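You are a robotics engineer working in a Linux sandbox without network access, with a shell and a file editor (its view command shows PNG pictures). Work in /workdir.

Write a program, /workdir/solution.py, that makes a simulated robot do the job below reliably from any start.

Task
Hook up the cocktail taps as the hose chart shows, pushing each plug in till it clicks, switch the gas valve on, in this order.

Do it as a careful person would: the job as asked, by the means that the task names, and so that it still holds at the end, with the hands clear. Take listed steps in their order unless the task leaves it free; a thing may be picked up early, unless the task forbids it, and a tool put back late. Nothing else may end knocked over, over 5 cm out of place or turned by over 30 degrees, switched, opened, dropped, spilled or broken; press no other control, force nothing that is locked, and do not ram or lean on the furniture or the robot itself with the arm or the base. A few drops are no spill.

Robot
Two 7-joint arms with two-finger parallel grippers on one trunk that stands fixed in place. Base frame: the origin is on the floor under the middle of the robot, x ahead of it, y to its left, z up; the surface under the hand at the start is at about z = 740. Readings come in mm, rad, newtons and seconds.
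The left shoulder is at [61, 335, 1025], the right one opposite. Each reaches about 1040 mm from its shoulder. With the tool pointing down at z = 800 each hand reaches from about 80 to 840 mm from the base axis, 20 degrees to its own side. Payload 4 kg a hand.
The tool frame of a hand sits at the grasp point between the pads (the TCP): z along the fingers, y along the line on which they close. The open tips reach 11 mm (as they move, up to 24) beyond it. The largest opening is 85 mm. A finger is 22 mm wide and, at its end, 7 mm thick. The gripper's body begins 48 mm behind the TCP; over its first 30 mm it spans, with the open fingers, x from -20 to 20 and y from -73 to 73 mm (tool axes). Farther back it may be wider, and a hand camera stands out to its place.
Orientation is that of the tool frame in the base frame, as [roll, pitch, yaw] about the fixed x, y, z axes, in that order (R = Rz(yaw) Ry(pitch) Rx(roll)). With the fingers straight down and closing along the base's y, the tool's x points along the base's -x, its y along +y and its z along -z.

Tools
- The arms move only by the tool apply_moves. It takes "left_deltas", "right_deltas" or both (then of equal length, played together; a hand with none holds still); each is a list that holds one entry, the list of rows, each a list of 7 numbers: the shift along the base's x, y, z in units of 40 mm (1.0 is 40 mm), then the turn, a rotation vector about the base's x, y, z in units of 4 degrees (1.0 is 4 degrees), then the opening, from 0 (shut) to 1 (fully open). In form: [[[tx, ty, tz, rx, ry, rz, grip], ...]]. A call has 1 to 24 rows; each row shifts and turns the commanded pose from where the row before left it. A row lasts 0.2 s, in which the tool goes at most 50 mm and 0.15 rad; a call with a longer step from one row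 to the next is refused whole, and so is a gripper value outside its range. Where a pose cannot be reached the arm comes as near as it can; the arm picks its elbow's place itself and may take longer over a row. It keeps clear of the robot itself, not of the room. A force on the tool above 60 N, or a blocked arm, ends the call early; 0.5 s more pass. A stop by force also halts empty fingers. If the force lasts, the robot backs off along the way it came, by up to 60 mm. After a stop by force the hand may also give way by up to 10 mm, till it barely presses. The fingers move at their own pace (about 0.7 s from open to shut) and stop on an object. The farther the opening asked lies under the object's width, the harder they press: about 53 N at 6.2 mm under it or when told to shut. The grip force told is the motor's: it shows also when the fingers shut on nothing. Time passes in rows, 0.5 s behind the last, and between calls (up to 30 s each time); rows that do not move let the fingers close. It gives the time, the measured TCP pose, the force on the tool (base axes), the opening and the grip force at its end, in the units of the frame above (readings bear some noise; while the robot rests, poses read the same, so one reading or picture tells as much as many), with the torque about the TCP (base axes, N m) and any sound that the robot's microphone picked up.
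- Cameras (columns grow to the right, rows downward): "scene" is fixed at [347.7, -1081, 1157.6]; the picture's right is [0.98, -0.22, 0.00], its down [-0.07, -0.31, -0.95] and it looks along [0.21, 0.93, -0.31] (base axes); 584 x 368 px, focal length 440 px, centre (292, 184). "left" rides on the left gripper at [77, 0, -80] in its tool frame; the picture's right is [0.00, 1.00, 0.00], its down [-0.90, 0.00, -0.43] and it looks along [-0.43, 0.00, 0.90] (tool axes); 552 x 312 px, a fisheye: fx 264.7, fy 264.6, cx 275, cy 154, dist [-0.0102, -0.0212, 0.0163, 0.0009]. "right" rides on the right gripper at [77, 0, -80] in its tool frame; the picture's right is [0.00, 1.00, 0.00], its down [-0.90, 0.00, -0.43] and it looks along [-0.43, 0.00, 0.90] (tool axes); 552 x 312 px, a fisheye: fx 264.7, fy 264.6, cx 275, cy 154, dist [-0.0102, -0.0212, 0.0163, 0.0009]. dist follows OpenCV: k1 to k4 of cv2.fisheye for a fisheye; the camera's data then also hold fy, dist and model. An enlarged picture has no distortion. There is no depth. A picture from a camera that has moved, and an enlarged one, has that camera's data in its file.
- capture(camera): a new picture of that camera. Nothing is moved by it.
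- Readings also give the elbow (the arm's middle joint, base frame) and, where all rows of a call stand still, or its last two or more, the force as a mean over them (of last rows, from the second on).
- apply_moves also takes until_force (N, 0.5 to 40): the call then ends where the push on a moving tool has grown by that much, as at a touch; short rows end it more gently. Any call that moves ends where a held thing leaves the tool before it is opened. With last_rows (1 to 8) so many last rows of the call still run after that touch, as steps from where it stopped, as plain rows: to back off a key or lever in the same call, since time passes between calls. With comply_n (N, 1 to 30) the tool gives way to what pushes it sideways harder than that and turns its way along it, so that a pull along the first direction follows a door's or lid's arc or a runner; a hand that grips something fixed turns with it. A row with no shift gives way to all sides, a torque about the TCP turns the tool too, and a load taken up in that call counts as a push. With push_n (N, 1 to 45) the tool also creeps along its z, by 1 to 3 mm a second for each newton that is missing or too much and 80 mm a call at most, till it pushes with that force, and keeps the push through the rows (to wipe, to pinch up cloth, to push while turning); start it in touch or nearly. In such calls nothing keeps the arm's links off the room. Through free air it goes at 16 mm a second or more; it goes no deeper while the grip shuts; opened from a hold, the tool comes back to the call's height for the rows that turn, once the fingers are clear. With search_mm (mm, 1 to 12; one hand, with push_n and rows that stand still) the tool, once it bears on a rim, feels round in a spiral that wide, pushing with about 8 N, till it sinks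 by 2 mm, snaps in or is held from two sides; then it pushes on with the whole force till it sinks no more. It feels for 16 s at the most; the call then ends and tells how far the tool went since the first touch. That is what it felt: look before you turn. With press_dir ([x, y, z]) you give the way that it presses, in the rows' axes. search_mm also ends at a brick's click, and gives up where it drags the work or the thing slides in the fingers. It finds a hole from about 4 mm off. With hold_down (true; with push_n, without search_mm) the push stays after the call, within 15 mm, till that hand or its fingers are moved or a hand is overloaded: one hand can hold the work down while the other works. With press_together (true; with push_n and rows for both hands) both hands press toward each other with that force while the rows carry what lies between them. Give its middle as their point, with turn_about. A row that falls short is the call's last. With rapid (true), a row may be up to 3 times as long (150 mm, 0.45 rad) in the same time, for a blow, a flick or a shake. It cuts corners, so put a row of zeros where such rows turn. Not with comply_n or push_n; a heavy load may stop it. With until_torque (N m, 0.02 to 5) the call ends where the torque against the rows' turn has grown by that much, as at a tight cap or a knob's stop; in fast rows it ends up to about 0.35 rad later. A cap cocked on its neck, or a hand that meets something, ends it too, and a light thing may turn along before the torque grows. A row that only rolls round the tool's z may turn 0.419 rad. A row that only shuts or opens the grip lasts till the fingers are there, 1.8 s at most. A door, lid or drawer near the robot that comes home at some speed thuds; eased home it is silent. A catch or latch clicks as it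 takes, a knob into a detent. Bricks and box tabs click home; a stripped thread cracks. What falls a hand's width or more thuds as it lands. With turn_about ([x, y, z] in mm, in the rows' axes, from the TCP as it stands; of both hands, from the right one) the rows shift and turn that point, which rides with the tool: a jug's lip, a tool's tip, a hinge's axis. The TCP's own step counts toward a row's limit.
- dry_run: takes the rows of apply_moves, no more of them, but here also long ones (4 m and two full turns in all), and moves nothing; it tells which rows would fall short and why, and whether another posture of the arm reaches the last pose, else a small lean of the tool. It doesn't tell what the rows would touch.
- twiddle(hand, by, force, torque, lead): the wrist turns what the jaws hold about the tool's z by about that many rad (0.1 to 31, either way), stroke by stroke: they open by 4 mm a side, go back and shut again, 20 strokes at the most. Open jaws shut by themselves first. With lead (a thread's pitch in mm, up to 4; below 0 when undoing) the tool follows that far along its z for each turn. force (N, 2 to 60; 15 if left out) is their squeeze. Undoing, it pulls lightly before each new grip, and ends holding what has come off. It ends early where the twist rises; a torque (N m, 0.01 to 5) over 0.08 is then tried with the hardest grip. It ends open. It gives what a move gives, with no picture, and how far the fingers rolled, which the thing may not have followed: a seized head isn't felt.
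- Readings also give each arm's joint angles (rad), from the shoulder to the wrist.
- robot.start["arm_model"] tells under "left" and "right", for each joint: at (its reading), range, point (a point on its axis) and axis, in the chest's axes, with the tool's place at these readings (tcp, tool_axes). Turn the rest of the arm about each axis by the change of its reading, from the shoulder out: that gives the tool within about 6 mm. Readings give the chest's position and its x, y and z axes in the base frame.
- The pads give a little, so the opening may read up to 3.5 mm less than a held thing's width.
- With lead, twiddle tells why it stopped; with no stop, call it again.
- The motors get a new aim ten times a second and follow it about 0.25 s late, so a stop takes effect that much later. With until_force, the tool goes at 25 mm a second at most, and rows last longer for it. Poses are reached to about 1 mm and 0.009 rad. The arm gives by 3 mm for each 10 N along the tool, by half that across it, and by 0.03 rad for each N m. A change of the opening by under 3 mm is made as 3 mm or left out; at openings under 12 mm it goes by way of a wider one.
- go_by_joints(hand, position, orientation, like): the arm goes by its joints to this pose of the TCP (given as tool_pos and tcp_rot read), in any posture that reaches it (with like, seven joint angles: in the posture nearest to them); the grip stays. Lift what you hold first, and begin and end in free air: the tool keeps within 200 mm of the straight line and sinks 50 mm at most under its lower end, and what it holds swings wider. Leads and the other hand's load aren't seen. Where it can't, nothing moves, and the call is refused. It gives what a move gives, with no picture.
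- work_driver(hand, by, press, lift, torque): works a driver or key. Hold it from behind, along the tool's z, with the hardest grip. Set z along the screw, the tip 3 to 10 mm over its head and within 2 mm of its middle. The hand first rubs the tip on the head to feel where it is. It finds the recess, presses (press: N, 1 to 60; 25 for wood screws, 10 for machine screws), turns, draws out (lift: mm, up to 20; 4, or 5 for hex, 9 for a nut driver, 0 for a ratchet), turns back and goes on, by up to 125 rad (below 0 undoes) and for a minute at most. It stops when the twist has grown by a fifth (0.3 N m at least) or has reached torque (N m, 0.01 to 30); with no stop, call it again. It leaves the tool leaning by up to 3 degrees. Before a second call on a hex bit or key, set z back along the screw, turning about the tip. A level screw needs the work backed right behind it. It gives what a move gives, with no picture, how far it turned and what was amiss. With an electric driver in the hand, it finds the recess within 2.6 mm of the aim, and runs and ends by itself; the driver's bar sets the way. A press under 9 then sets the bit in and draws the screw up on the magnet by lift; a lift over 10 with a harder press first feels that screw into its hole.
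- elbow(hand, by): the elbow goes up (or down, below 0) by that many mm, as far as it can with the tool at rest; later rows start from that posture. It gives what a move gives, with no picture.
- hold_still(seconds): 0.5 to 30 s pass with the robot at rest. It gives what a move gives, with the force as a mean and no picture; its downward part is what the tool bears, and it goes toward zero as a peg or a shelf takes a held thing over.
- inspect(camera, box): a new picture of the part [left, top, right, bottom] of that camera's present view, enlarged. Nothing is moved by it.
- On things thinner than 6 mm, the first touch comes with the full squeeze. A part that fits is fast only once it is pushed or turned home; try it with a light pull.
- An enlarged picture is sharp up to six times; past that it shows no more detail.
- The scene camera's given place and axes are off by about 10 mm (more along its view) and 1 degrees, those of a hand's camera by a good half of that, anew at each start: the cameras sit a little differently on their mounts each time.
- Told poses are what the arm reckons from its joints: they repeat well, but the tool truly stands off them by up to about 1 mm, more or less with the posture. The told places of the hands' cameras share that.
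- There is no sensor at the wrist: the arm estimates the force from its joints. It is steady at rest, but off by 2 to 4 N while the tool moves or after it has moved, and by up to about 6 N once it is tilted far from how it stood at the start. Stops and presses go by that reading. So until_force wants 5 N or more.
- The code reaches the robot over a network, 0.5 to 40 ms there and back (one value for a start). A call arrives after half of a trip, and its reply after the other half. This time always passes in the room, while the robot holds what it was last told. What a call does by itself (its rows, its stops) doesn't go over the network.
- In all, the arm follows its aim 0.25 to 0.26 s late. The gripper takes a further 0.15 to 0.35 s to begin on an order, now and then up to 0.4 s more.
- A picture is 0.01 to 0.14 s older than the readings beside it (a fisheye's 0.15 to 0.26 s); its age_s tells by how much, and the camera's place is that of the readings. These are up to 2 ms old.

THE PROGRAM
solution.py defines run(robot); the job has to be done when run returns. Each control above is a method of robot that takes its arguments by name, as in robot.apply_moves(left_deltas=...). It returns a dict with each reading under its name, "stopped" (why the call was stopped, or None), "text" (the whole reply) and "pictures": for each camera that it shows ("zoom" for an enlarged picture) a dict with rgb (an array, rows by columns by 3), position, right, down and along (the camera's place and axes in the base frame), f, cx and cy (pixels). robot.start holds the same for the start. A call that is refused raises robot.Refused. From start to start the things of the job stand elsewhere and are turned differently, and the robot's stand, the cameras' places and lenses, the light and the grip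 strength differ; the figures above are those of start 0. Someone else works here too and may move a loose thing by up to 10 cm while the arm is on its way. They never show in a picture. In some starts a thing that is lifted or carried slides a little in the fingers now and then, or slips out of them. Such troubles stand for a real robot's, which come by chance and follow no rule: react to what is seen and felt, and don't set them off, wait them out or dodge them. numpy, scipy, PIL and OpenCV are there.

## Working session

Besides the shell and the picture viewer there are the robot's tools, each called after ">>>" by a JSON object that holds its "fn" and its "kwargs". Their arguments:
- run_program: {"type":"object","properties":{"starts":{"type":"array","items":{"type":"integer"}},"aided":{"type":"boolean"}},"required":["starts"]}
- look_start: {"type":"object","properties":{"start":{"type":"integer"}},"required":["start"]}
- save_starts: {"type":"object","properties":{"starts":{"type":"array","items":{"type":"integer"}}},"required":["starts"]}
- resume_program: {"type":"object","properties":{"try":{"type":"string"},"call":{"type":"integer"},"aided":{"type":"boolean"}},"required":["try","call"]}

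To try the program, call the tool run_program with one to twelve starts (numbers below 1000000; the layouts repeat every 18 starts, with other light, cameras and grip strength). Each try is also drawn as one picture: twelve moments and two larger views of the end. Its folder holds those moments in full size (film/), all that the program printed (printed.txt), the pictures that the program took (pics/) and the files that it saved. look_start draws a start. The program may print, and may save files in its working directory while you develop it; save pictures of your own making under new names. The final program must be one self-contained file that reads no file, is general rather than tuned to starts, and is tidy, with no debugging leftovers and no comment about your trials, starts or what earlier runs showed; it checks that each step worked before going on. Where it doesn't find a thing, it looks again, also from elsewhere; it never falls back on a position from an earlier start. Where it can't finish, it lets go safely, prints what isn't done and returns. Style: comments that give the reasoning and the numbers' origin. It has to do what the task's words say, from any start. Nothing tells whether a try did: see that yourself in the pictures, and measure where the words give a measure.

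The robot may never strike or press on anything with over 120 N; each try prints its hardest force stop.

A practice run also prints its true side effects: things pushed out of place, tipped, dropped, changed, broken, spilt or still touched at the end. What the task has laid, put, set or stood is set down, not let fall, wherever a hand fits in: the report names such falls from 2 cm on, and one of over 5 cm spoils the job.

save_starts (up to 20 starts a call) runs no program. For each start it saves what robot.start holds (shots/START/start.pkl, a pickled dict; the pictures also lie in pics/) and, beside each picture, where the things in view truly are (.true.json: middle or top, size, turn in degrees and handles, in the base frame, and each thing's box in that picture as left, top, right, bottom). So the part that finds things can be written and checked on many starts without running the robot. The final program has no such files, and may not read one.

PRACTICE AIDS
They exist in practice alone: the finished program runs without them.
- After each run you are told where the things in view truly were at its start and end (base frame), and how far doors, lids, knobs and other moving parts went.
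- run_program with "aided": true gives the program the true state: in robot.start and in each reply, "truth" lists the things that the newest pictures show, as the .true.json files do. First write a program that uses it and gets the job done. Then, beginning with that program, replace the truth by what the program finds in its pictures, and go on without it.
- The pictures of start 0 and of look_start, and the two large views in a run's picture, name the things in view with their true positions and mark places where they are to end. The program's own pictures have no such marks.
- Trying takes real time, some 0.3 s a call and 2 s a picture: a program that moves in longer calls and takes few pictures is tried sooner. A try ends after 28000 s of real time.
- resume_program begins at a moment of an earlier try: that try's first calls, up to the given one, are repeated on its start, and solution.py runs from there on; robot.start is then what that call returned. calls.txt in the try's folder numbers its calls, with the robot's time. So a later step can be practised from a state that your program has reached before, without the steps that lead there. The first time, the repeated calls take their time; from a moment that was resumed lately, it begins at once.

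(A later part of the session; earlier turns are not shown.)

>>> {"fn": "run_program", "kwargs": {"starts": [3001,3002,3003,3004,3005,3006,3007,3008,3009,3010,3011,3012]}}

```text
start 3001: the program ran to its end; ended at 800 s after 394 calls; force stops 0; side effects: none; picture: runs/031_start3001/film.png
truly, at the start (base frame, mm): red hose middle [587.0, 75.0, 744.0]; red plug middle [556.0, 349.0, 748.0], turned 4.0 degrees; red plug middle [657.0, -193.0, 748.0], turned -156.0 degrees; red hose middle [494.0, -97.0, 744.0]; red plug middle [483.0, 181.0, 748.0], turned 2.0 degrees; red plug middle [503.0, -374.0, 748.0], turned -178.0 degrees; white hose middle [534.0, 0.0, 744.0]; white plug middle [510.0, 275.0, 748.0], turned -2.0 degrees; white plug middle [613.0, -264.0, 748.0], turned -156.0 degrees; white hose middle [551.0, -178.0, 746.0]; white plug middle [649.0, 77.0, 748.0], turned -56.0 degrees; white plug middle [513.0, -450.0, 748.0], turned 175.0 degrees; white hose middle [418.0, -157.0, 744.0]; white plug middle [404.0, 121.0, 748.0], turned 3.0 degrees; white plug middle [430.0, -434.0, 748.0], turned -18.0 degrees; gas valve middle [706.0, 290.0, 876.0], turned to 0.0 degrees (shut 0.0, open 90.0)
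truly, at the end (base frame, mm): red hose middle [518.0, 238.0, 768.0]; red plug middle [657.0, 320.0, 795.0], turned 98.0 degrees; red plug middle [657.0, 150.0, 795.0], turned 90.0 degrees; red hose middle [529.0, 123.0, 767.0]; red plug middle [657.0, 260.0, 795.0], turned -33.0 degrees; red plug middle [657.0, -20.0, 795.0], turned 93.0 degrees; white hose middle [514.0, -302.0, 771.0]; white plug middle [657.0, -250.0, 795.0], turned -91.0 degrees; white plug middle [657.0, -360.0, 795.0], turned -100.0 degrees; white hose middle [529.0, -49.0, 766.0]; white plug middle [657.0, 90.0, 795.0], turned 89.0 degrees; white plug middle [657.0, -190.0, 795.0], turned 91.0 degrees; white hose middle [540.0, -251.0, 767.0]; white plug middle [657.0, -80.0, 795.0], turned -72.0 degrees; white plug middle [658.0, -419.0, 795.0], turned 96.0 degrees; gas valve middle [706.0, 290.0, 876.0], turned to 90.0 degrees (shut 0.0, open 90.0)
truly, parts that move: gas valve turns from 0 (shut) to 90 (open) degrees: 0 at the start, 0 to 90 on the way, 90 at the end
All hoses are in and the gas is on.

start 3002: the program ran to its end; ended at 823 s after 409 calls; force stops 0; side effects: none; picture: runs/031_start3002/film.png
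truly, at the start (base frame, mm): red hose middle [439.0, -95.0, 744.0]; red plug middle [374.0, 175.0, 748.0], turned 13.0 degrees; red plug middle [503.0, -365.0, 748.0], turned 12.0 degrees; red hose middle [397.0, -249.0, 746.0]; red plug middle [296.0, 3.0, 754.0], turned 34.0 degrees; red plug middle [428.0, -522.0, 748.0], turned -178.0 degrees; white hose middle [467.0, -15.0, 744.0]; white plug middle [415.0, 258.0, 748.0], turned 11.0 degrees; white plug middle [519.0, -287.0, 748.0], turned -8.0 degrees; white hose middle [358.0, -188.0, 744.0]; white plug middle [353.0, 90.0, 748.0], turned 1.0 degrees; white plug middle [361.0, -465.0, 748.0], turned -169.0 degrees; white hose middle [304.0, -85.0, 744.0]; white plug middle [312.0, 192.0, 748.0], turned -2.0 degrees; white plug middle [296.0, -363.0, 748.0], turned -19.0 degrees; gas valve middle [606.0, 190.0, 876.0], turned to 0.0 degrees (shut 0.0, open 90.0)
truly, at the end (base frame, mm): red hose middle [418.0, 138.0, 768.0]; red plug middle [557.0, 220.0, 795.0], turned -115.0 degrees; red plug middle [557.0, 50.0, 795.0], turned 90.0 degrees; red hose middle [428.0, 23.0, 768.0]; red plug middle [557.0, 160.0, 795.0], turned -85.0 degrees; red plug middle [557.0, -120.0, 795.0], turned -102.0 degrees; white hose middle [428.0, -149.0, 767.0]; white plug middle [557.0, -10.0, 795.0], turned -80.0 degrees; white plug middle [557.0, -290.0, 795.0], turned 95.0 degrees; white hose middle [415.0, -402.0, 770.0]; white plug middle [557.0, -350.0, 795.0], turned -92.0 degrees; white plug middle [557.0, -460.0, 795.0], turned 92.0 degrees; white hose middle [441.0, -352.0, 767.0]; white plug middle [557.0, -180.0, 795.0], turned -85.0 degrees; white plug middle [557.0, -520.0, 795.0], turned 91.0 degrees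; gas valve middle [606.0, 190.0, 876.0], turned to 90.0 degrees (shut 0.0, open 90.0)
truly, parts that move: gas valve turns from 0 (shut) to 90 (open) degrees: 0 at the start, 0 to 90 on the way, 90 at the end
All hoses are in and the gas is on.

start 3003: the program ran to its end; ended at 816 s after 400 calls; force stops 0; side effects: none; picture: runs/031_start3003/film.png
truly, at the start (base frame, mm): red hose middle [475.0, -47.0, 744.0]; red plug middle [477.0, 230.0, 748.0], turned -1.0 degrees; red plug middle [473.0, -325.0, 748.0], turned -1.0 degrees; red hose middle [319.0, 7.0, 746.0]; red plug middle [284.0, 281.0, 748.0], turned -180.0 degrees; red plug middle [394.0, -259.0, 749.0], turned -6.0 degrees; white hose middle [375.0, 44.0, 744.0]; white plug middle [383.0, 321.0, 748.0], turned -2.0 degrees; white plug middle [366.0, -234.0, 748.0], turned 1.0 degrees; white hose middle [299.0, -181.0, 746.0]; white plug middle [335.0, 92.0, 748.0], turned -31.0 degrees; white plug middle [309.0, -457.0, 748.0], turned -175.0 degrees; white hose middle [238.0, -63.0, 744.0]; white plug middle [230.0, 215.0, 748.0], turned 1.0 degrees; white plug middle [245.0, -340.0, 748.0], turned -14.0 degrees; gas valve middle [556.0, 290.0, 876.0], turned to 0.0 degrees (shut 0.0, open 90.0)
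truly, at the end (base frame, mm): red hose middle [368.0, 239.0, 768.0]; red plug middle [507.0, 320.0, 795.0], turned -102.0 degrees; red plug middle [507.0, 150.0, 795.0], turned 92.0 degrees; red hose middle [378.0, 122.0, 768.0]; red plug middle [507.0, 260.0, 795.0], turned -89.0 degrees; red plug middle [507.0, -20.0, 795.0], turned -92.0 degrees; white hose middle [378.0, -49.0, 767.0]; white plug middle [507.0, 90.0, 795.0], turned -88.0 degrees; white plug middle [507.0, -190.0, 795.0], turned 142.0 degrees; white hose middle [365.0, -302.0, 770.0]; white plug middle [507.0, -250.0, 795.0], turned -93.0 degrees; white plug middle [508.0, -360.0, 795.0], turned -91.0 degrees; white hose middle [390.0, -251.0, 768.0]; white plug middle [507.0, -80.0, 795.0], turned -89.0 degrees; white plug middle [508.0, -420.0, 795.0], turned -94.0 degrees; gas valve middle [556.0, 290.0, 876.0], turned to 90.0 degrees (shut 0.0, open 90.0)
truly, parts that move: gas valve turns from 0 (shut) to 90 (open) degrees: 0 at the start, 0 to 90 on the way, 90 at the end
All hoses are in and the gas is on.

start 3004: the program ran to its end; ended at 848 s after 430 calls; force stops 0; side effects: none; picture: runs/031_start3004/film.png
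truly, at the start (base frame, mm): red hose middle [497.0, -84.0, 746.0]; red plug middle [556.0, 183.0, 748.0], turned -29.0 degrees; red plug middle [499.0, -360.0, 748.0], turned -174.0 degrees; red hose middle [446.0, -85.0, 746.0]; red plug middle [422.0, 191.0, 747.0], turned 9.0 degrees; red plug middle [443.0, -362.0, 749.0], turned -172.0 degrees; white hose middle [516.0, 102.0, 744.0]; white plug middle [488.0, 377.0, 748.0], turned -1.0 degrees; white plug middle [543.0, -172.0, 748.0], turned 0.0 degrees; white hose middle [345.0, -161.0, 744.0]; white plug middle [328.0, 116.0, 748.0], turned 3.0 degrees; white plug middle [361.0, -438.0, 748.0], turned -10.0 degrees; white hose middle [376.0, 25.0, 744.0]; white plug middle [360.0, 302.0, 748.0], turned 4.0 degrees; white plug middle [389.0, -252.0, 748.0], turned -176.0 degrees; gas valve middle [606.0, 290.0, 876.0], turned to 0.0 degrees (shut 0.0, open 90.0)
truly, at the end (base frame, mm): red hose middle [418.0, 235.0, 770.0]; red plug middle [557.0, 320.0, 795.0], turned 90.0 degrees; red plug middle [557.0, 150.0, 795.0], turned 90.0 degrees; red hose middle [428.0, 119.0, 770.0]; red plug middle [557.0, 260.0, 795.0], turned -91.0 degrees; red plug middle [557.0, -20.0, 795.0], turned -89.0 degrees; white hose middle [428.0, -48.0, 767.0]; white plug middle [557.0, 90.0, 795.0], turned -73.0 degrees; white plug middle [557.0, -190.0, 795.0], turned 95.0 degrees; white hose middle [439.0, -250.0, 768.0]; white plug middle [557.0, -80.0, 795.0], turned -89.0 degrees; white plug middle [557.0, -420.0, 795.0], turned -92.0 degrees; white hose middle [415.0, -303.0, 769.0]; white plug middle [557.0, -250.0, 795.0], turned -88.0 degrees; white plug middle [557.0, -360.0, 795.0], turned 91.0 degrees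; gas valve middle [606.0, 290.0, 876.0], turned to 90.0 degrees (shut 0.0, open 90.0)
truly, parts that move: gas valve turns from 0 (shut) to 90 (open) degrees: 0 at the start, 0 to 90 on the way, 90 at the end
All hoses are in and the gas is on.

start 3005: the program ran to its end; ended at 773 s after 382 calls; force stops 0; side effects: none; picture: runs/031_start3005/film.png
truly, at the start (base frame, mm): red hose middle [609.0, -120.0, 744.0]; red plug middle [614.0, 158.0, 748.0], turned 2.0 degrees; red plug middle [599.0, -398.0, 748.0], turned -2.0 degrees; red hose middle [482.0, -127.0, 744.0]; red plug middle [479.0, 150.0, 748.0], turned 0.0 degrees; red plug middle [486.0, -405.0, 748.0], turned 0.0 degrees; white hose middle [572.0, -22.0, 744.0]; white plug middle [540.0, 254.0, 748.0], turned 8.0 degrees; white plug middle [612.0, -297.0, 748.0], turned -117.0 degrees; white hose middle [445.0, -154.0, 744.0]; white plug middle [447.0, 123.0, 748.0], turned -1.0 degrees; white plug middle [441.0, -432.0, 748.0], turned -20.0 degrees; white hose middle [407.0, -77.0, 744.0]; white plug middle [410.0, 201.0, 748.0], turned -1.0 degrees; white plug middle [403.0, -354.0, 748.0], turned -20.0 degrees; gas valve middle [706.0, 240.0, 876.0], turned to 0.0 degrees (shut 0.0, open 90.0)
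truly, at the end (base frame, mm): red hose middle [518.0, 187.0, 768.0]; red plug middle [657.0, 270.0, 795.0], turned -92.0 degrees; red plug middle [657.0, 100.0, 795.0], turned 90.0 degrees; red hose middle [527.0, 71.0, 769.0]; red plug middle [657.0, 210.0, 795.0], turned -89.0 degrees; red plug middle [657.0, -70.0, 795.0], turned -93.0 degrees; white hose middle [527.0, -98.0, 769.0]; white plug middle [657.0, 40.0, 795.0], turned -89.0 degrees; white plug middle [657.0, -240.0, 795.0], turned -92.0 degrees; white hose middle [514.0, -353.0, 772.0]; white plug middle [656.0, -300.0, 795.0], turned -91.0 degrees; white plug middle [658.0, -410.0, 795.0], turned 93.0 degrees; white hose middle [539.0, -300.0, 768.0]; white plug middle [657.0, -130.0, 795.0], turned -89.0 degrees; white plug middle [658.0, -469.0, 795.0], turned -93.0 degrees; gas valve middle [706.0, 240.0, 876.0], turned to 90.0 degrees (shut 0.0, open 90.0)
truly, parts that move: gas valve turns from 0 (shut) to 90 (open) degrees: 0 at the start, 0 to 90 on the way, 90 at the end
All hoses are in and the gas is on.

start 3006: the program ran to its end; ended at 756 s after 370 calls; force stops 0; side effects: none; picture: runs/031_start3006/film.png
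truly, at the start (base frame, mm): red hose middle [481.0, -24.0, 744.0]; red plug middle [451.0, 252.0, 748.0], turned 5.0 degrees; red plug middle [510.0, -300.0, 748.0], turned 6.0 degrees; red hose middle [425.0, -66.0, 744.0]; red plug middle [390.0, 209.0, 748.0], turned 5.0 degrees; red plug middle [497.0, -333.0, 748.0], turned -159.0 degrees; white hose middle [531.0, -102.0, 744.0]; white plug middle [476.0, 170.0, 748.0], turned 11.0 degrees; white plug middle [585.0, -374.0, 748.0], turned 3.0 degrees; white hose middle [434.0, -263.0, 745.0]; white plug middle [447.0, 13.0, 748.0], turned -11.0 degrees; white plug middle [455.0, -539.0, 748.0], turned -171.0 degrees; white hose middle [361.0, -153.0, 744.0]; white plug middle [358.0, 125.0, 748.0], turned 0.0 degrees; white plug middle [364.0, -430.0, 748.0], turned -16.0 degrees; gas valve middle [656.0, 190.0, 876.0], turned to 0.0 degrees (shut 0.0, open 90.0)
truly, at the end (base frame, mm): red hose middle [467.0, 137.0, 768.0]; red plug middle [607.0, 220.0, 795.0], turned -110.0 degrees; red plug middle [607.0, 50.0, 795.0], turned 90.0 degrees; red hose middle [478.0, 23.0, 767.0]; red plug middle [607.0, 160.0, 795.0], turned -52.0 degrees; red plug middle [607.0, -120.0, 795.0], turned 93.0 degrees; white hose middle [478.0, -151.0, 766.0]; white plug middle [606.0, -10.0, 795.0], turned -76.0 degrees; white plug middle [608.0, -290.0, 795.0], turned 92.0 degrees; white hose middle [464.0, -402.0, 773.0]; white plug middle [607.0, -349.0, 795.0], turned -92.0 degrees; white plug middle [608.0, -460.0, 795.0], turned -90.0 degrees; white hose middle [491.0, -352.0, 767.0]; white plug middle [608.0, -180.0, 795.0], turned -88.0 degrees; white plug middle [608.0, -520.0, 795.0], turned 93.0 degrees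; gas valve middle [656.0, 190.0, 876.0], turned to 90.0 degrees (shut 0.0, open 90.0)
truly, parts that move: gas valve turns from 0 (shut) to 90 (open) degrees: 0 at the start, 0 to 90 on the way, 90 at the end
All hoses are in and the gas is on.

start 3007: the program ran to its end; ended at 836 s after 415 calls; force stops 0; side effects: none; picture: runs/031_start3007/film.png
truly, at the start (base frame, mm): red hose middle [558.0, -121.0, 744.0]; red plug middle [540.0, 155.0, 748.0], turned 3.0 degrees; red plug middle [575.0, -398.0, 748.0], turned 3.0 degrees; red hose middle [435.0, -79.0, 744.0]; red plug middle [435.0, 198.0, 748.0], turned 4.0 degrees; red plug middle [444.0, -357.0, 748.0], turned 4.0 degrees; white hose middle [479.0, 37.0, 746.0]; white plug middle [508.0, 313.0, 748.0], turned 175.0 degrees; white plug middle [407.0, -227.0, 748.0], turned -43.0 degrees; white hose middle [465.0, -154.0, 744.0]; white plug middle [459.0, 123.0, 748.0], turned 0.0 degrees; white plug middle [464.0, -430.0, 748.0], turned -5.0 degrees; white hose middle [342.0, -12.0, 744.0]; white plug middle [357.0, 265.0, 748.0], turned -3.0 degrees; white plug middle [327.0, -290.0, 748.0], turned -24.0 degrees; gas valve middle [656.0, 240.0, 876.0], turned to 0.0 degrees (shut 0.0, open 90.0)
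truly, at the end (base frame, mm): red hose middle [468.0, 188.0, 768.0]; red plug middle [607.0, 270.0, 795.0], turned 91.0 degrees; red plug middle [607.0, 100.0, 795.0], turned 91.0 degrees; red hose middle [479.0, 73.0, 767.0]; red plug middle [607.0, 210.0, 795.0], turned 84.0 degrees; red plug middle [607.0, -70.0, 795.0], turned 93.0 degrees; white hose middle [466.0, -347.0, 769.0]; white plug middle [608.0, -300.0, 795.0], turned -91.0 degrees; white plug middle [608.0, -410.0, 795.0], turned 91.0 degrees; white hose middle [479.0, -99.0, 766.0]; white plug middle [607.0, 40.0, 795.0], turned 88.0 degrees; white plug middle [608.0, -240.0, 795.0], turned 92.0 degrees; white hose middle [491.0, -301.0, 766.0]; white plug middle [607.0, -130.0, 795.0], turned 75.0 degrees; white plug middle [608.0, -469.0, 795.0], turned 91.0 degrees; gas valve middle [656.0, 240.0, 876.0], turned to 90.0 degrees (shut 0.0, open 90.0)
truly, parts that move: gas valve turns from 0 (shut) to 90 (open) degrees: 0 at the start, 0 to 90 on the way, 90 at the end
All hoses are in and the gas is on.

start 3008: the program ran to its end; ended at 862 s after 437 calls; force stops 0; side effects: none; picture: runs/031_start3008/film.png
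truly, at the start (base frame, mm): red hose middle [677.0, -210.0, 744.0]; red plug middle [687.0, 67.0, 748.0], turned -3.0 degrees; red plug middle [667.0, -488.0, 748.0], turned -3.0 degrees; red hose middle [539.0, -112.0, 746.0]; red plug middle [527.0, 163.0, 748.0], turned -171.0 degrees; red plug middle [507.0, -385.0, 748.0], turned -22.0 degrees; white hose middle [617.0, -84.0, 744.0]; white plug middle [631.0, 193.0, 748.0], turned -3.0 degrees; white plug middle [603.0, -361.0, 748.0], turned -25.0 degrees; white hose middle [537.0, -297.0, 744.0]; white plug middle [475.0, -27.0, 748.0], turned -91.0 degrees; white plug middle [594.0, -568.0, 748.0], turned 8.0 degrees; white hose middle [485.0, -190.0, 744.0]; white plug middle [482.0, 87.0, 748.0], turned 6.0 degrees; white plug middle [469.0, -467.0, 748.0], turned 177.0 degrees; gas valve middle [756.0, 190.0, 876.0], turned to 0.0 degrees (shut 0.0, open 90.0)
truly, at the end (base frame, mm): red hose middle [568.0, 138.0, 768.0]; red plug middle [707.0, 220.0, 795.0], turned -139.0 degrees; red plug middle [707.0, 50.0, 795.0], turned 90.0 degrees; red hose middle [578.0, 22.0, 768.0]; red plug middle [707.0, 160.0, 795.0], turned -4.0 degrees; red plug middle [707.0, -120.0, 795.0], turned 93.0 degrees; white hose middle [577.0, -149.0, 768.0]; white plug middle [707.0, -10.0, 795.0], turned -87.0 degrees; white plug middle [706.0, -290.0, 795.0], turned -95.0 degrees; white hose middle [566.0, -394.0, 769.0]; white plug middle [707.0, -350.0, 795.0], turned -91.0 degrees; white plug middle [708.0, -460.0, 795.0], turned 113.0 degrees; white hose middle [589.0, -352.0, 769.0]; white plug middle [707.0, -180.0, 795.0], turned -89.0 degrees; white plug middle [708.0, -519.0, 795.0], turned -99.0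 degrees; gas valve middle [756.0, 190.0, 876.0], turned to 90.0 degrees (shut 0.0, open 90.0)
truly, parts that move: gas valve turns from 0 (shut) to 90 (open) degrees: 0 at the start, 0 to 90 on the way, 90 at the end
All hoses are in and the gas is on.

start 3009: the program ran to its end; ended at 826 s after 419 calls; force stops 0; side effects: none; picture: runs/031_start3009/film.png
truly, at the start (base frame, mm): red hose middle [512.0, 61.0, 745.0]; red plug middle [479.0, 337.0, 748.0], turned 2.0 degrees; red plug middle [564.0, -211.0, 753.0], turned 173.0 degrees; red hose middle [562.0, -166.0, 744.0]; red plug middle [582.0, 111.0, 748.0], turned -5.0 degrees; red plug middle [543.0, -443.0, 748.0], turned -5.0 degrees; white hose middle [531.0, -71.0, 745.0]; white plug middle [577.0, 203.0, 748.0], turned 170.0 degrees; white plug middle [490.0, -346.0, 748.0], turned -10.0 degrees; white hose middle [423.0, -251.0, 744.0]; white plug middle [414.0, 25.0, 748.0], turned -7.0 degrees; white plug middle [460.0, -526.0, 748.0], turned -170.0 degrees; white hose middle [372.0, 15.0, 744.0]; white plug middle [411.0, 289.0, 748.0], turned -8.0 degrees; white plug middle [338.0, -261.0, 748.0], turned -9.0 degrees; gas valve middle [656.0, 240.0, 876.0], turned to 0.0 degrees (shut 0.0, open 90.0)
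truly, at the end (base frame, mm): red hose middle [478.0, 72.0, 768.0]; red plug middle [607.0, 210.0, 795.0], turned -83.0 degrees; red plug middle [607.0, -70.0, 795.0], turned 96.0 degrees; red hose middle [468.0, 187.0, 768.0]; red plug middle [607.0, 270.0, 795.0], turned 95.0 degrees; red plug middle [607.0, 100.0, 795.0], turned 90.0 degrees; white hose middle [478.0, -100.0, 767.0]; white plug middle [607.0, 40.0, 795.0], turned -84.0 degrees; white plug middle [607.0, -240.0, 795.0], turned 96.0 degrees; white hose middle [465.0, -353.0, 770.0]; white plug middle [608.0, -300.0, 795.0], turned -91.0 degrees; white plug middle [608.0, -410.0, 795.0], turned 92.0 degrees; white hose middle [490.0, -301.0, 767.0]; white plug middle [607.0, -130.0, 795.0], turned -70.0 degrees; white plug middle [608.0, -470.0, 795.0], turned 98.0 degrees; gas valve middle [656.0, 240.0, 876.0], turned to 90.0 degrees (shut 0.0, open 90.0)
truly, parts that move: gas valve turns from 0 (shut) to 90 (open) degrees: 0 at the start, 0 to 90 on the way, 90 at the end
All hoses are in and the gas is on.

start 3010: the program ran to its end; ended at 819 s after 415 calls; force stops 0; side effects: none; picture: runs/031_start3010/film.png
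truly, at the start (base frame, mm): red hose middle [574.0, -73.0, 745.0]; red plug middle [479.0, 183.0, 748.0], turned 29.0 degrees; red plug middle [609.0, -346.0, 748.0], turned -178.0 degrees; red hose middle [537.0, -218.0, 746.0]; red plug middle [477.0, 52.0, 748.0], turned 139.0 degrees; red plug middle [578.0, -493.0, 749.0], turned -133.0 degrees; white hose middle [605.0, 32.0, 745.0]; white plug middle [642.0, 304.0, 748.0], turned -10.0 degrees; white plug middle [635.0, -238.0, 749.0], turned -9.0 degrees; white hose middle [495.0, -118.0, 744.0]; white plug middle [469.0, 158.0, 748.0], turned 7.0 degrees; white plug middle [523.0, -394.0, 748.0], turned -171.0 degrees; white hose middle [418.0, -52.0, 744.0]; white plug middle [424.0, 225.0, 748.0], turned -1.0 degrees; white plug middle [412.0, -330.0, 748.0], turned -22.0 degrees; gas valve middle [706.0, 240.0, 876.0], turned to 0.0 degrees (shut 0.0, open 90.0)
truly, at the end (base frame, mm): red hose middle [517.0, 186.0, 769.0]; red plug middle [657.0, 270.0, 795.0], turned -100.0 degrees; red plug middle [657.0, 100.0, 795.0], turned 92.0 degrees; red hose middle [529.0, 71.0, 770.0]; red plug middle [657.0, 210.0, 795.0], turned 91.0 degrees; red plug middle [657.0, -70.0, 795.0], turned 89.0 degrees; white hose middle [528.0, -99.0, 767.0]; white plug middle [657.0, 40.0, 795.0], turned -72.0 degrees; white plug middle [658.0, -240.0, 795.0], turned -109.0 degrees; white hose middle [514.0, -353.0, 771.0]; white plug middle [657.0, -300.0, 795.0], turned -92.0 degrees; white plug middle [658.0, -410.0, 795.0], turned 92.0 degrees; white hose middle [540.0, -302.0, 767.0]; white plug middle [657.0, -130.0, 795.0], turned -86.0 degrees; white plug middle [658.0, -470.0, 795.0], turned 95.0 degrees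; gas valve middle [706.0, 240.0, 876.0], turned to 90.0 degrees (shut 0.0, open 90.0)
truly, parts that move: gas valve turns from 0 (shut) to 90 (open) degrees: 0 at the start, 0 to 90 on the way, 90 at the end
All hoses are in and the gas is on.

start 3011: the program ran to its end; ended at 862 s after 408 calls; force stops 0; side effects: none; picture: runs/031_start3011/film.png
truly, at the start (base frame, mm): red hose middle [464.0, 15.0, 744.0]; red plug middle [477.0, 292.0, 748.0], turned -5.0 degrees; red plug middle [449.0, -262.0, 748.0], turned -6.0 degrees; red hose middle [391.0, -246.0, 744.0]; red plug middle [352.0, 28.0, 748.0], turned 5.0 degrees; red plug middle [440.0, -519.0, 748.0], turned 6.0 degrees; white hose middle [388.0, -97.0, 747.0]; white plug middle [501.0, 152.0, 747.0], turned -13.0 degrees; white plug middle [222.0, -318.0, 748.0], turned 142.0 degrees; white hose middle [383.0, -210.0, 748.0]; white plug middle [304.0, 53.0, 747.0], turned 22.0 degrees; white plug middle [395.0, -484.0, 748.0], turned 176.0 degrees; white hose middle [251.0, -174.0, 744.0]; white plug middle [264.0, 103.0, 748.0], turned -3.0 degrees; white plug middle [236.0, -451.0, 748.0], turned -180.0 degrees; gas valve middle [556.0, 190.0, 876.0], turned to 0.0 degrees (shut 0.0, open 90.0)
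truly, at the end (base frame, mm): red hose middle [368.0, 138.0, 768.0]; red plug middle [507.0, 220.0, 795.0], turned 102.0 degrees; red plug middle [507.0, 50.0, 795.0], turned 89.0 degrees; red hose middle [379.0, 23.0, 768.0]; red plug middle [507.0, 160.0, 795.0], turned -82.0 degrees; red plug middle [507.0, -120.0, 795.0], turned 95.0 degrees; white hose middle [379.0, -149.0, 766.0]; white plug middle [507.0, -290.0, 795.0], turned -89.0 degrees; white plug middle [507.0, -10.0, 795.0], turned -91.0 degrees; white hose middle [364.0, -402.0, 771.0]; white plug middle [507.0, -350.0, 795.0], turned -92.0 degrees; white plug middle [507.0, -460.0, 795.0], turned -90.0 degrees; white hose middle [391.0, -351.0, 767.0]; white plug middle [507.0, -180.0, 795.0], turned -112.0 degrees; white plug middle [507.0, -520.0, 795.0], turned -106.0 degrees; gas valve middle [556.0, 190.0, 876.0], turned to 90.0 degrees (shut 0.0, open 90.0)
truly, parts that move: gas valve turns from 0 (shut) to 90 (open) degrees: 0 at the start, 0 to 90 on the way, 90 at the end
All hoses are in and the gas is on.

start 3012: the program ran to its end; ended at 823 s after 406 calls; force stops 0; side effects: none; picture: runs/031_start3012/film.png
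truly, at the start (base frame, mm): red hose middle [446.0, 168.0, 744.0]; red plug middle [394.0, 441.0, 748.0], turned 11.0 degrees; red plug middle [497.0, -105.0, 748.0], turned 10.0 degrees; red hose middle [416.0, -61.0, 744.0]; red plug middle [382.0, 213.0, 748.0], turned -163.0 degrees; red plug middle [424.0, -339.0, 748.0], turned 1.0 degrees; white hose middle [527.0, 10.0, 744.0]; white plug middle [532.0, 287.0, 748.0], turned -1.0 degrees; white plug middle [521.0, -268.0, 748.0], turned -15.0 degrees; white hose middle [348.0, -143.0, 744.0]; white plug middle [350.0, 134.0, 748.0], turned -1.0 degrees; white plug middle [346.0, -421.0, 748.0], turned -21.0 degrees; white hose middle [319.0, 46.0, 744.0]; white plug middle [343.0, 323.0, 748.0], turned -5.0 degrees; white plug middle [294.0, -230.0, 748.0], turned -26.0 degrees; gas valve middle [606.0, 340.0, 876.0], turned to 0.0 degrees (shut 0.0, open 90.0)
truly, at the end (base frame, mm): red hose middle [418.0, 288.0, 768.0]; red plug middle [557.0, 370.0, 795.0], turned -92.0 degrees; red plug middle [557.0, 200.0, 795.0], turned 91.0 degrees; red hose middle [428.0, 172.0, 768.0]; red plug middle [557.0, 310.0, 795.0], turned -89.0 degrees; red plug middle [557.0, 30.0, 795.0], turned 107.0 degrees; white hose middle [428.0, 0.0, 767.0]; white plug middle [557.0, 140.0, 795.0], turned -74.0 degrees; white plug middle [557.0, -140.0, 795.0], turned 94.0 degrees; white hose middle [415.0, -251.0, 769.0]; white plug middle [557.0, -200.0, 795.0], turned -94.0 degrees; white plug middle [558.0, -310.0, 795.0], turned -106.0 degrees; white hose middle [440.0, -201.0, 767.0]; white plug middle [557.0, -30.0, 795.0], turned -90.0 degrees; white plug middle [558.0, -370.0, 795.0], turned -93.0 degrees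; gas valve middle [606.0, 340.0, 876.0], turned to 90.0 degrees (shut 0.0, open 90.0)
truly, parts that move: gas valve turns from 0 (shut) to 90 (open) degrees: 0 at the start, 0 to 90 on the way, 90 at the end
All hoses are in and the gas is on.
```

View /workdir/runs/031_start3008/film.png

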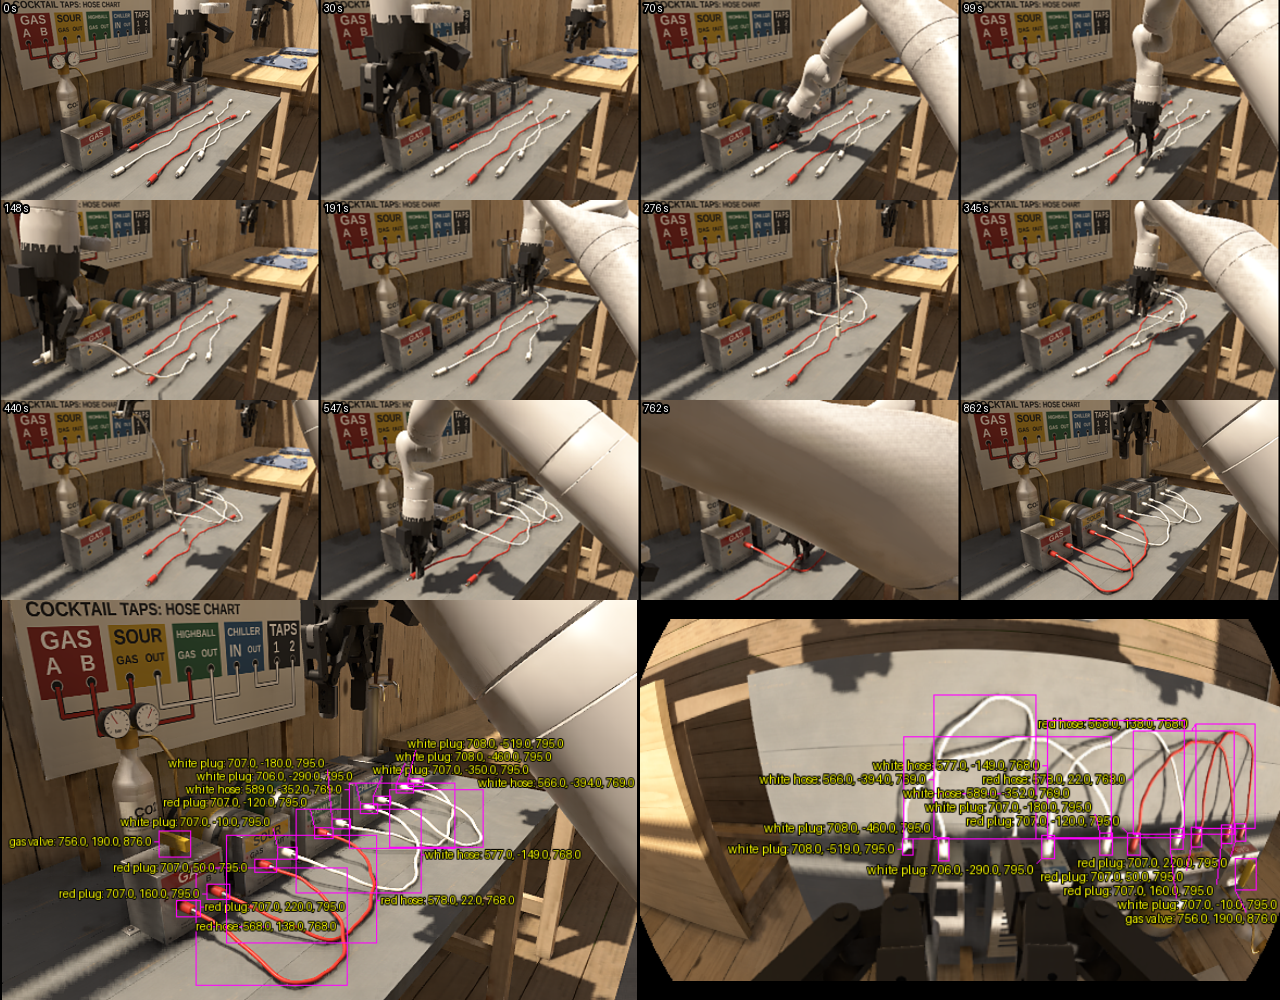

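```bash
cd /workdir; sed -i '1i from scipy.optimize import linear_sum_assignment' mock.py; ./py mock.py "range(18)" 0.03 5 2>&1 | grep -v "^All hoses" | cut -c1-120 | tr '\n' ';'; echo; ls runs/031_start3008/pics | head -6; ls runs/031_start3008/film; cat runs/031_start3008/printed.txt; cmp main.py solution.py && echo same
```

```text
0 ok 617 near 418;1 ok 637 near 414;2 ok 717 near 405;3 ok 720 near 418;4 ok 663 near 418;5 ok 641 near 418;6 ok 684 near 414;7 ok 719 near 417;8 ok 593 near 418;9 ok 691 near 418;10 ok 789 near 418;11 ok 851 near 418;Stopped: the hose from SOUR OUT to CHILLER IN can't be hooked up;Not done: plug into GAS A, plug into GAS B, plug into SOUR GAS, plug into SOUR OUT, plug into HIGHBALL GAS, plug into CH;12 FAIL 927 near 418;13 ok 766 near 418;14 ok 810 near 418;Stopped: the hose from GAS A to SOUR GAS can't be hooked up;Not done: plug into GAS A, gas valve on;15 FAIL 633 near 417;16 ok 670 near 418;17 ok 698 near 415;
000_left.json
000_left.png
000_right.json
000_right.png
000_scene.json
000_scene.png
00_0s.png
01_30s.png
02_70s.png
03_99s.png
04_148s.png
05_191s.png
06_276s.png
07_345s.png
08_440s.png
09_547s.png
10_762s.png
11_862s.png
All hoses are in and the gas is on.
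same
```

```bash
cd /workdir && cat mock.py | cut -c1-220
```

```text
from scipy.optimize import linear_sum_assignment
"""Kinematic stand-in for the robot, to exercise the control flow offline."""
import sys, random, traceback, main, dev
from tl import *
class Refused(Exception): pass
class Mock:
    Refused=Refused
    def __init__(s,lay,p,seed):
        s.p=p; s.rnd=random.Random(seed); s.start=L(f'shots/{lay}/start.pkl'); T=starttruth(lay); s.st=truestation(T)
        P=true_plugs(T); s.plugs=[]
        for q in P:
            side=s.st.side(q['c']); yaw=q['yaw'] if q['yaw'] is not None else (90 if side>-340 else -90)
            s.plugs.append(Plug(q['colour'],q['c']-2.5*heading(yaw),heading(yaw),.8))
        s.mate={}; s.seat={}
        for c in('red','white'):
            H=[q for q in s.plugs if q.colour==c and q.axis[1]>0]; Tl=[q for q in s.plugs if q.colour==c and q.axis[1]<0]
            for i,j in zip(*linear_sum_assignment([[abs(distance(a.at,b.at)-545) for b in Tl] for a in H])): s.mate[H[i]]=Tl[j]; s.mate[Tl[j]]=H[i]
        s.at={h:s.st.place(223,LOOKOUT_SIDES[h],370) for h in HANDS}; s.R={h:DOWN.copy() for h in HANDS}; s.gap={h:85. for h in HANDS}; s.hold={}; s.t=0; s.near=1e9
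    def reply(s,stopped=None,text=''):
        r=dict(s.start); r.update(stopped=stopped,text=text,time_s=s.t)
        for h in HANDS: r.update({h+'_tool_pos':s.at[h].copy(),h+'_tcp_rot':Rotation.from_matrix(s.R[h]).as_euler('xyz'),h+'_finger_gap':s.gap[h],h+'_joint angles':[0,1,-1,1,-2,-1,0]})
        return r
    def drop(s,h):
        q=s.hold.pop(h)[0]
        if q not in s.seat: q.at=np.array([*q.at[:2],748.]); q.axis=heading(q.yaw)
    def apply_moves(s,until_force=None,**k):
        rows={h:k[h+'_deltas'][0] for h in HANDS if h+'_deltas' in k}; n={len(r) for r in rows.values()}; assert len(n)==1; n=n.pop(); assert 1<=n<=24; s.t+=.5; text=''
        for i in range(n):
            dt=.2
            for h,r in rows.items():
                d=np.array(r[i][:3])*40; w=np.radians(r[i][3:6])*4; g=r[i][6]*85
                assert np.linalg.norm(d)<=50 and np.linalg.norm(w)<=.15,(d,w)
                if until_force: dt=max(dt,np.linalg.norm(d)/25)
                if h in s.hold and g>0: s.drop(h)
                if g==0 and s.gap[h]>17:
                    s.gap[h]=0.; tip=s.at[h]+17*s.R[h][:,2]
                    for q in s.plugs:
                        a=(tip-q.at)@q.axis
                        if abs(a)<36 and np.linalg.norm(np.cross(tip-q.at,q.axis))<7 and s.rnd.random()>s.p:
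                            s.hold[h]=(q,(q.at-s.at[h])@s.R[h],q.axis@s.R[h]); s.gap[h]=15.5 if abs(a)<16 else 8.; s.seat.pop(q,None); break
                elif g>0: s.gap[h]=g
                s.at[h]=s.at[h]+d; s.R[h]=Rotation.from_rotvec(w).as_matrix()@s.R[h]
                assert s.at[h][2]>755,s.at[h]
                if h in s.hold:
                    q,m,a=s.hold[h]; q.at=s.at[h]+s.R[h]@m; q.axis=s.R[h]@a; o=s.mate[q]; D=distance(q.at,o.at)
                    if s.rnd.random()<s.p/60 and q not in s.seat: s.drop(h); s.gap[h]=0.; return s.reply('left the tool','stopped: held thing left the tool')
                    fixed=o in s.seat or any(x[0] is o for x in s.hold.values())
                    if q.at[2]>740+527 and not fixed: o.at=np.array([*(q.at-110*heading(q.yaw)+[0,55,0])[:2],748.]); o.axis=-heading(90)
                    elif D>(563 if fixed else 556):
                        if not fixed: o.at=q.at+unit(o.at-q.at)*556; o.at[2]=748; o.axis=heading(Plug('',0,unit(o.at-q.at)).yaw)
                        elif until_force and d@(q.at-o.at)>0: return s.reply('touch')
                        elif D>580: s.over=True
                    if s.st.out(q.at)<16.5 and d@s.st.inward>0:
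                        port=[p for p in range(10) if distance(s.st.socket(p)-16*s.st.inward,q.at)<4]
                        if port and s.rnd.random()>s.p: s.seat[q]=port[0]; text='heard: snap'
                        s.at[h]=s.at[h]-d
                        return s.reply('touch',text)
            s.t+=dt; D=distance(s.at['left'],s.at['right']); s.near=min(s.near,D)
            if D<330 and dev.LOG and not dev.LOG.closed and i==n-1: dev.log('NEAR',round(D),*map(dev.fmt,s.at.values()))
        return s.reply(None,text)
    def capture(s,**k): pass
    inspect=hold_still=dry_run=capture
    def elbow(s,**k): return s.reply()
    def go_by_joints(s,hand,position,orientation,like):
        if hand in s.hold:
            s.at[hand]=np.array(position); s.R[hand]=R_of(orientation); s.t+=3
        return s.reply()
def go(lay,p,seed):
    global M
    M=Mock(lay,p,seed); dev.S['calls']=0
    r=M; main.run(r) if len(eval(sys.argv[1]))>1 else dev.run(r)
    ok=len(M.seat)==10 and all((min(M.seat[q],M.seat[M.mate[q]]),max(M.seat[q],M.seat[M.mate[q]]),q.colour) in LINKS for q in M.seat)
    print(lay,'ok' if ok else 'FAIL',round(M.t),'near',round(M.near))
LINKS=[(0,2,'red'),(1,4,'red'),(3,6,'white'),(5,9,'white'),(7,8,'white')]
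class V0:
    def __init__(s,h): s.hand=h; s.tcp=M.at[h]; s.tool_axes=M.R[h]; s.picture={'rgb':np.zeros((2,2,3),np.uint8)}
class T0(TopView):
    def __init__(s,view,mid,hl,hd,st): s.view,s.mid,s.hl,s.hd=view,mid,hl,hd
    def taken(s,pts): return np.zeros(pts.shape[:-1],bool)
    def plugs(s,c,most,behind): return [Plug(c,q.at.copy(),q.axis.copy(),M.rnd.choice([.8,.8,.65])) for q in M.plugs if q.colour==c and q.at[2]<760 and abs(q.at[1]-s.mid[1])<s.hl and abs(q.at[0]-s.mid[0])<s.hd and M.rnd.
def fu(s): s.station=M.st; s.rig.reading=M.reply()
def rl(s): s.links=LINKS
Job.find_units=fu; Job.read_links=rl; Job.calibrate=lambda s:None; Rig.zoom=lambda s,h,p:V0(h); main.TopView=T0
main.fit_lying=lambda v,g:Plug(g.colour,g.at,g.axis,.72 if any(distance(q.at,g.at)<5 for q in M.plugs) else .3)
main.fit_held=lambda v,g:Plug(g.colour,g.at,g.axis,.7); main.find_socket=lambda *a:None
main.seated_plug=lambda v,st,port,c:Plug(c,st.socket(port)-(16 if M.rnd.random()>M.p/4 else 21)*st.inward,st.inward,.6)
def fh(v,st): M.v=getattr(M,'v',-90)+90; return st.place(*HANDLE_PLACE),M.v
main.find_handle=fh
def rake(s,h,plug,f=Job.rake):
    f(s,h,plug)
    if s.bench.rake_pose(h,plug,-1):
        for q in M.plugs:
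            if distance(q.at,plug.at)<10: q.at=q.at-55*M.st.inward
Job.rake=rake
import os; os.makedirs('/tmp/mk',exist_ok=True)
if not os.path.exists('/tmp/mk/shots'): os.symlink('/workdir/shots','/tmp/mk/shots')
os.chdir('/tmp/mk')
for lay in eval(sys.argv[1]): go(lay,float(sys.argv[2]),lay+(int(sys.argv[3]) if len(sys.argv)>3 else 0))
```

```bash
cd /workdir && for l in 12 15; do ./py mock.py "[$l]" 0.03 5 >/dev/null 2>&1; echo "== $l"; grep -n -E "MOCK|SLIP|MOVED|finish|insert|hook_up|choose|one_hose|\*\*" /tmp/mk/log.txt | cut -c1-130 | head -48; done
```

```text
== 12
4:    0 c0 hook_up (5 9 white)
6:    1 c1  choose -> <w 285,-174 y104 s0.72>
13:   33 c11  choose -> <w 198,-98 y90 s0.80>
26:  107 c35  one_hose -> True
31:  126 c44  insert -> 9 True
36:  139 c52  insert -> 5 True
37:  139 c52 hook_up (7 8 white)
39:  142 c53  choose -> <w 285,-174 y104 s0.72>
59:  288 c97  one_hose -> True
64:  305 c105  insert -> 8 True
67:  313 c108  insert -> 7 False
70:  319 c111  finish 7 8 white
72:  321 c112  finish 7 8 white
74:  323 c113  finish 7 8 white
86:  362 c136   insert -> 7 True
87:  362 c136 hook_up (3 6 white)
89:  365 c137  choose -> <w 118,-45 y93 s0.72>
94:  370 c139  choose -> <w 118,-45 y93 s0.80>
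99:  376 c141  choose -> <w 118,-45 y93 s0.80>
104:  381 c143  choose -> <w 118,-45 y93 s0.80>
114:  437 c177  choose -> <w 100,-0 y90 s0.80>
124:  492 c211  choose -> <w 100,-0 y90 s0.80>
134:  546 c245  choose -> <w 100,-0 y90 s0.80>
144:  601 c279  choose -> <w 100,-0 y90 s0.72>
154:  655 c313  choose -> <w 167,-0 y90 s0.80>
164:  708 c347  choose -> <w 164,-0 y90 s0.80>
174:  760 c381  choose -> <w 164,-0 y90 s0.80>
184:  812 c415  choose -> <w 164,-0 y90 s0.80>
194:  865 c449  choose -> <w 164,-0 y90 s0.80>
204:  917 c483  choose -> <w 45,-540 y0 s0.72>
209:  922 c485  choose -> <w 45,-540 y0 s0.80>
== 15
4:    0 c0 hook_up (5 9 white)
6:    1 c1  choose -> <w 290,-77 y91 s0.80>
19:   79 c25  one_hose -> True
24:   96 c33  insert -> 9 True
29:  109 c41  insert -> 5 True
30:  109 c41 hook_up (7 8 white)
32:  112 c42  choose -> <w 186,-200 y90 s0.72>
43:  172 c59  choose -> <w 138,29 y88 s0.80>
56:  243 c83  one_hose -> True
61:  259 c91  insert -> 8 True
66:  273 c99  insert -> 7 True
67:  273 c99 hook_up (3 6 white)
69:  277 c100  choose -> <w 100,-42 y73 s0.72>
76:  304 c110  choose -> <w 100,-42 y73 s0.80>
89:  373 c134  one_hose -> True
94:  388 c142  insert -> 6 True
99:  401 c150  insert -> 3 True
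100:  401 c150 hook_up (1 4 red)
102:  404 c151  choose -> <r 236,-12 y90 s0.80>
115:  481 c175  one_hose -> True
120:  495 c183  insert -> 4 True
125:  509 c191  insert -> 1 True
126:  509 c191 hook_up (0 2 red)
128:  511 c192  choose -> <r 90,90 y90 s0.72>
141:  589 c216  one_hose -> True
148:  605 c226  insert -> 2 True
150:  609 c227  finish 0 2 red
152:  611 c228  finish 0 2 red
154:  613 c229  finish 0 2 red
156:  614 c230  finish 0 2 red
158:  616 c231  finish 0 2 red
160:  618 c232  finish 0 2 red
162:  620 c233  finish 0 2 red
164:  621 c234  finish 0 2 red
166:  623 c235  finish 0 2 red
168:  625 c236  finish 0 2 red
170:  627 c237  finish 0 2 red
172:  628 c238  finish 0 2 red
174:  630 c239  finish 0 2 red
176:  632 c240  finish 0 2 red
```

```bash
cd /workdir && ./py mock.py "[12]" 0.03 5 >/dev/null 2>&1; sed -n '60,87p' /tmp/mk/log.txt | cut -c1-200; echo; ./py mock.py "[15]" 0.03 5 >/dev/null 2>&1; sed -n '141,152p' /tmp/mk/log.txt | cut -c1-200
```

```text
  298 c99  bring -> right (8 190.0) True lF[0. 0. 0.] rF[0. 0. 0.]
  300 c100  sight_held -> v46 mid [-2.   0.  16.9] tilt 8.0 gap 15.5 sock [0. 0. 0.]
  301 c103  ! heard: snap right F[0.0, 0.0, 0.0] g15.5
  303 c103  push_home -> True (18.0,-650.0,55.0)
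  305 c105  insert -> 8 True
  313 c107  bring -> left (7 191.0) True lF[0. 0. 0.] rF[0. 0. 0.]
  313 c108  ! stopped: held thing left the tool left F[0.0, 0.0, 0.0] g0.0
  313 c108  insert -> 7 False
  316 c110  put_down -> <w 45,-540 y-0 s0.80>
  319 c111  survey -> v54 <r 182,-477 y-113 s0.80> <r 99,-464 y-91 s0.80> <r 156,62 y90 s0.72> <r 90,90 y90 s0.72> <w 45,-540 y0 s0.80> <w 119,-14 y93 s0.72> <w 43,-559 y-80 s0.72>
  319 c111  finish 7 8 white
  321 c112  survey -> v59 <r 156,62 y90 s0.80> <r 90,90 y90 s0.80> <r 182,-477 y-113 s0.80> <r 99,-464 y-91 s0.72> <w 119,-14 y93 s0.80> <w 43,-559 y-80 s0.80>
  321 c112  finish 7 8 white
  323 c113  survey -> v65 <r 156,62 y90 s0.80> <r 90,90 y90 s0.80> <r 182,-477 y-113 s0.72> <r 99,-464 y-91 s0.72> <w 119,-14 y93 s0.80> <w 43,-559 y-80 s0.80>
  323 c113  finish 7 8 white
  326 c114   look_closely -> v66 top <w 43,-559 y-80 s0.80>
  332 c117   descend -> 0.0 (48.7,-557.5,27.3)
  333 c118   close_on -> [right a-2.0 o28.0 tow r16 c34] True gap 15.5
  340 c122   put_down -> <w 90,-570 y-80 s0.80>
  342 c123   look_closely -> v67 top <w 90,-570 y-80 s0.80>
  347 c126   descend -> 0.0 (90.8,-565.7,24.5)
  348 c127   close_on -> [right a-2.0 o28.0 firm r0 c1] True gap 15.5
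  355 c130   bring -> right (7 191.0) True lF[0. 0. 0.] rF[0. 0. 0.]
  357 c131   sight_held -> v68 mid [-2.  -0.  16.9] tilt 8.0 gap 15.5 sock [0. 0. 0.]
  358 c134   ! heard: snap right F[0.0, 0.0, 0.0] g15.5
  360 c134   push_home -> True (18.0,-540.0,55.0)
  362 c136   insert -> 7 True
  362 c136 hook_up (3 6 white)

  589 c216  one_hose -> True
  589 c217  ! stopped: held thing left the tool left F[0.0, 0.0, 0.0] g0.0 right F[0.0, 0.0, 0.0] g15.5
  598 c220  bring -> right (2 190.0) True lF[0. 0. 0.] rF[0. 0. 0.]
  598 c220  bring -> right (2 190.0) True lF[0. 0. 0.] rF[0. 0. 0.]
  600 c221  sight_held -> v81 mid [-2.   0.  16.9] tilt 8.0 gap 15.5 sock [0. 0. 0.]
  601 c224  ! heard: snap right F[0.0, 0.0, 0.0] g15.5
  603 c224  push_home -> True (18.9,-140.0,55.0)
  605 c226  insert -> 2 True
  609 c227  survey -> v85 
  609 c227  finish 0 2 red
  611 c228  survey -> v89 
  611 c228  finish 0 2 red
```

```bash
cd /workdir && python3 -c "
import random; r=random.Random(7)
print([18*r.randrange(200,55000)+l for l in (7,8,9,10,11,12)*2])"
```

```text
[385603, 181556, 469359, 771472, 60563, 89058, 972421, 635750, 114633, 434980, 691085, 72030]
```

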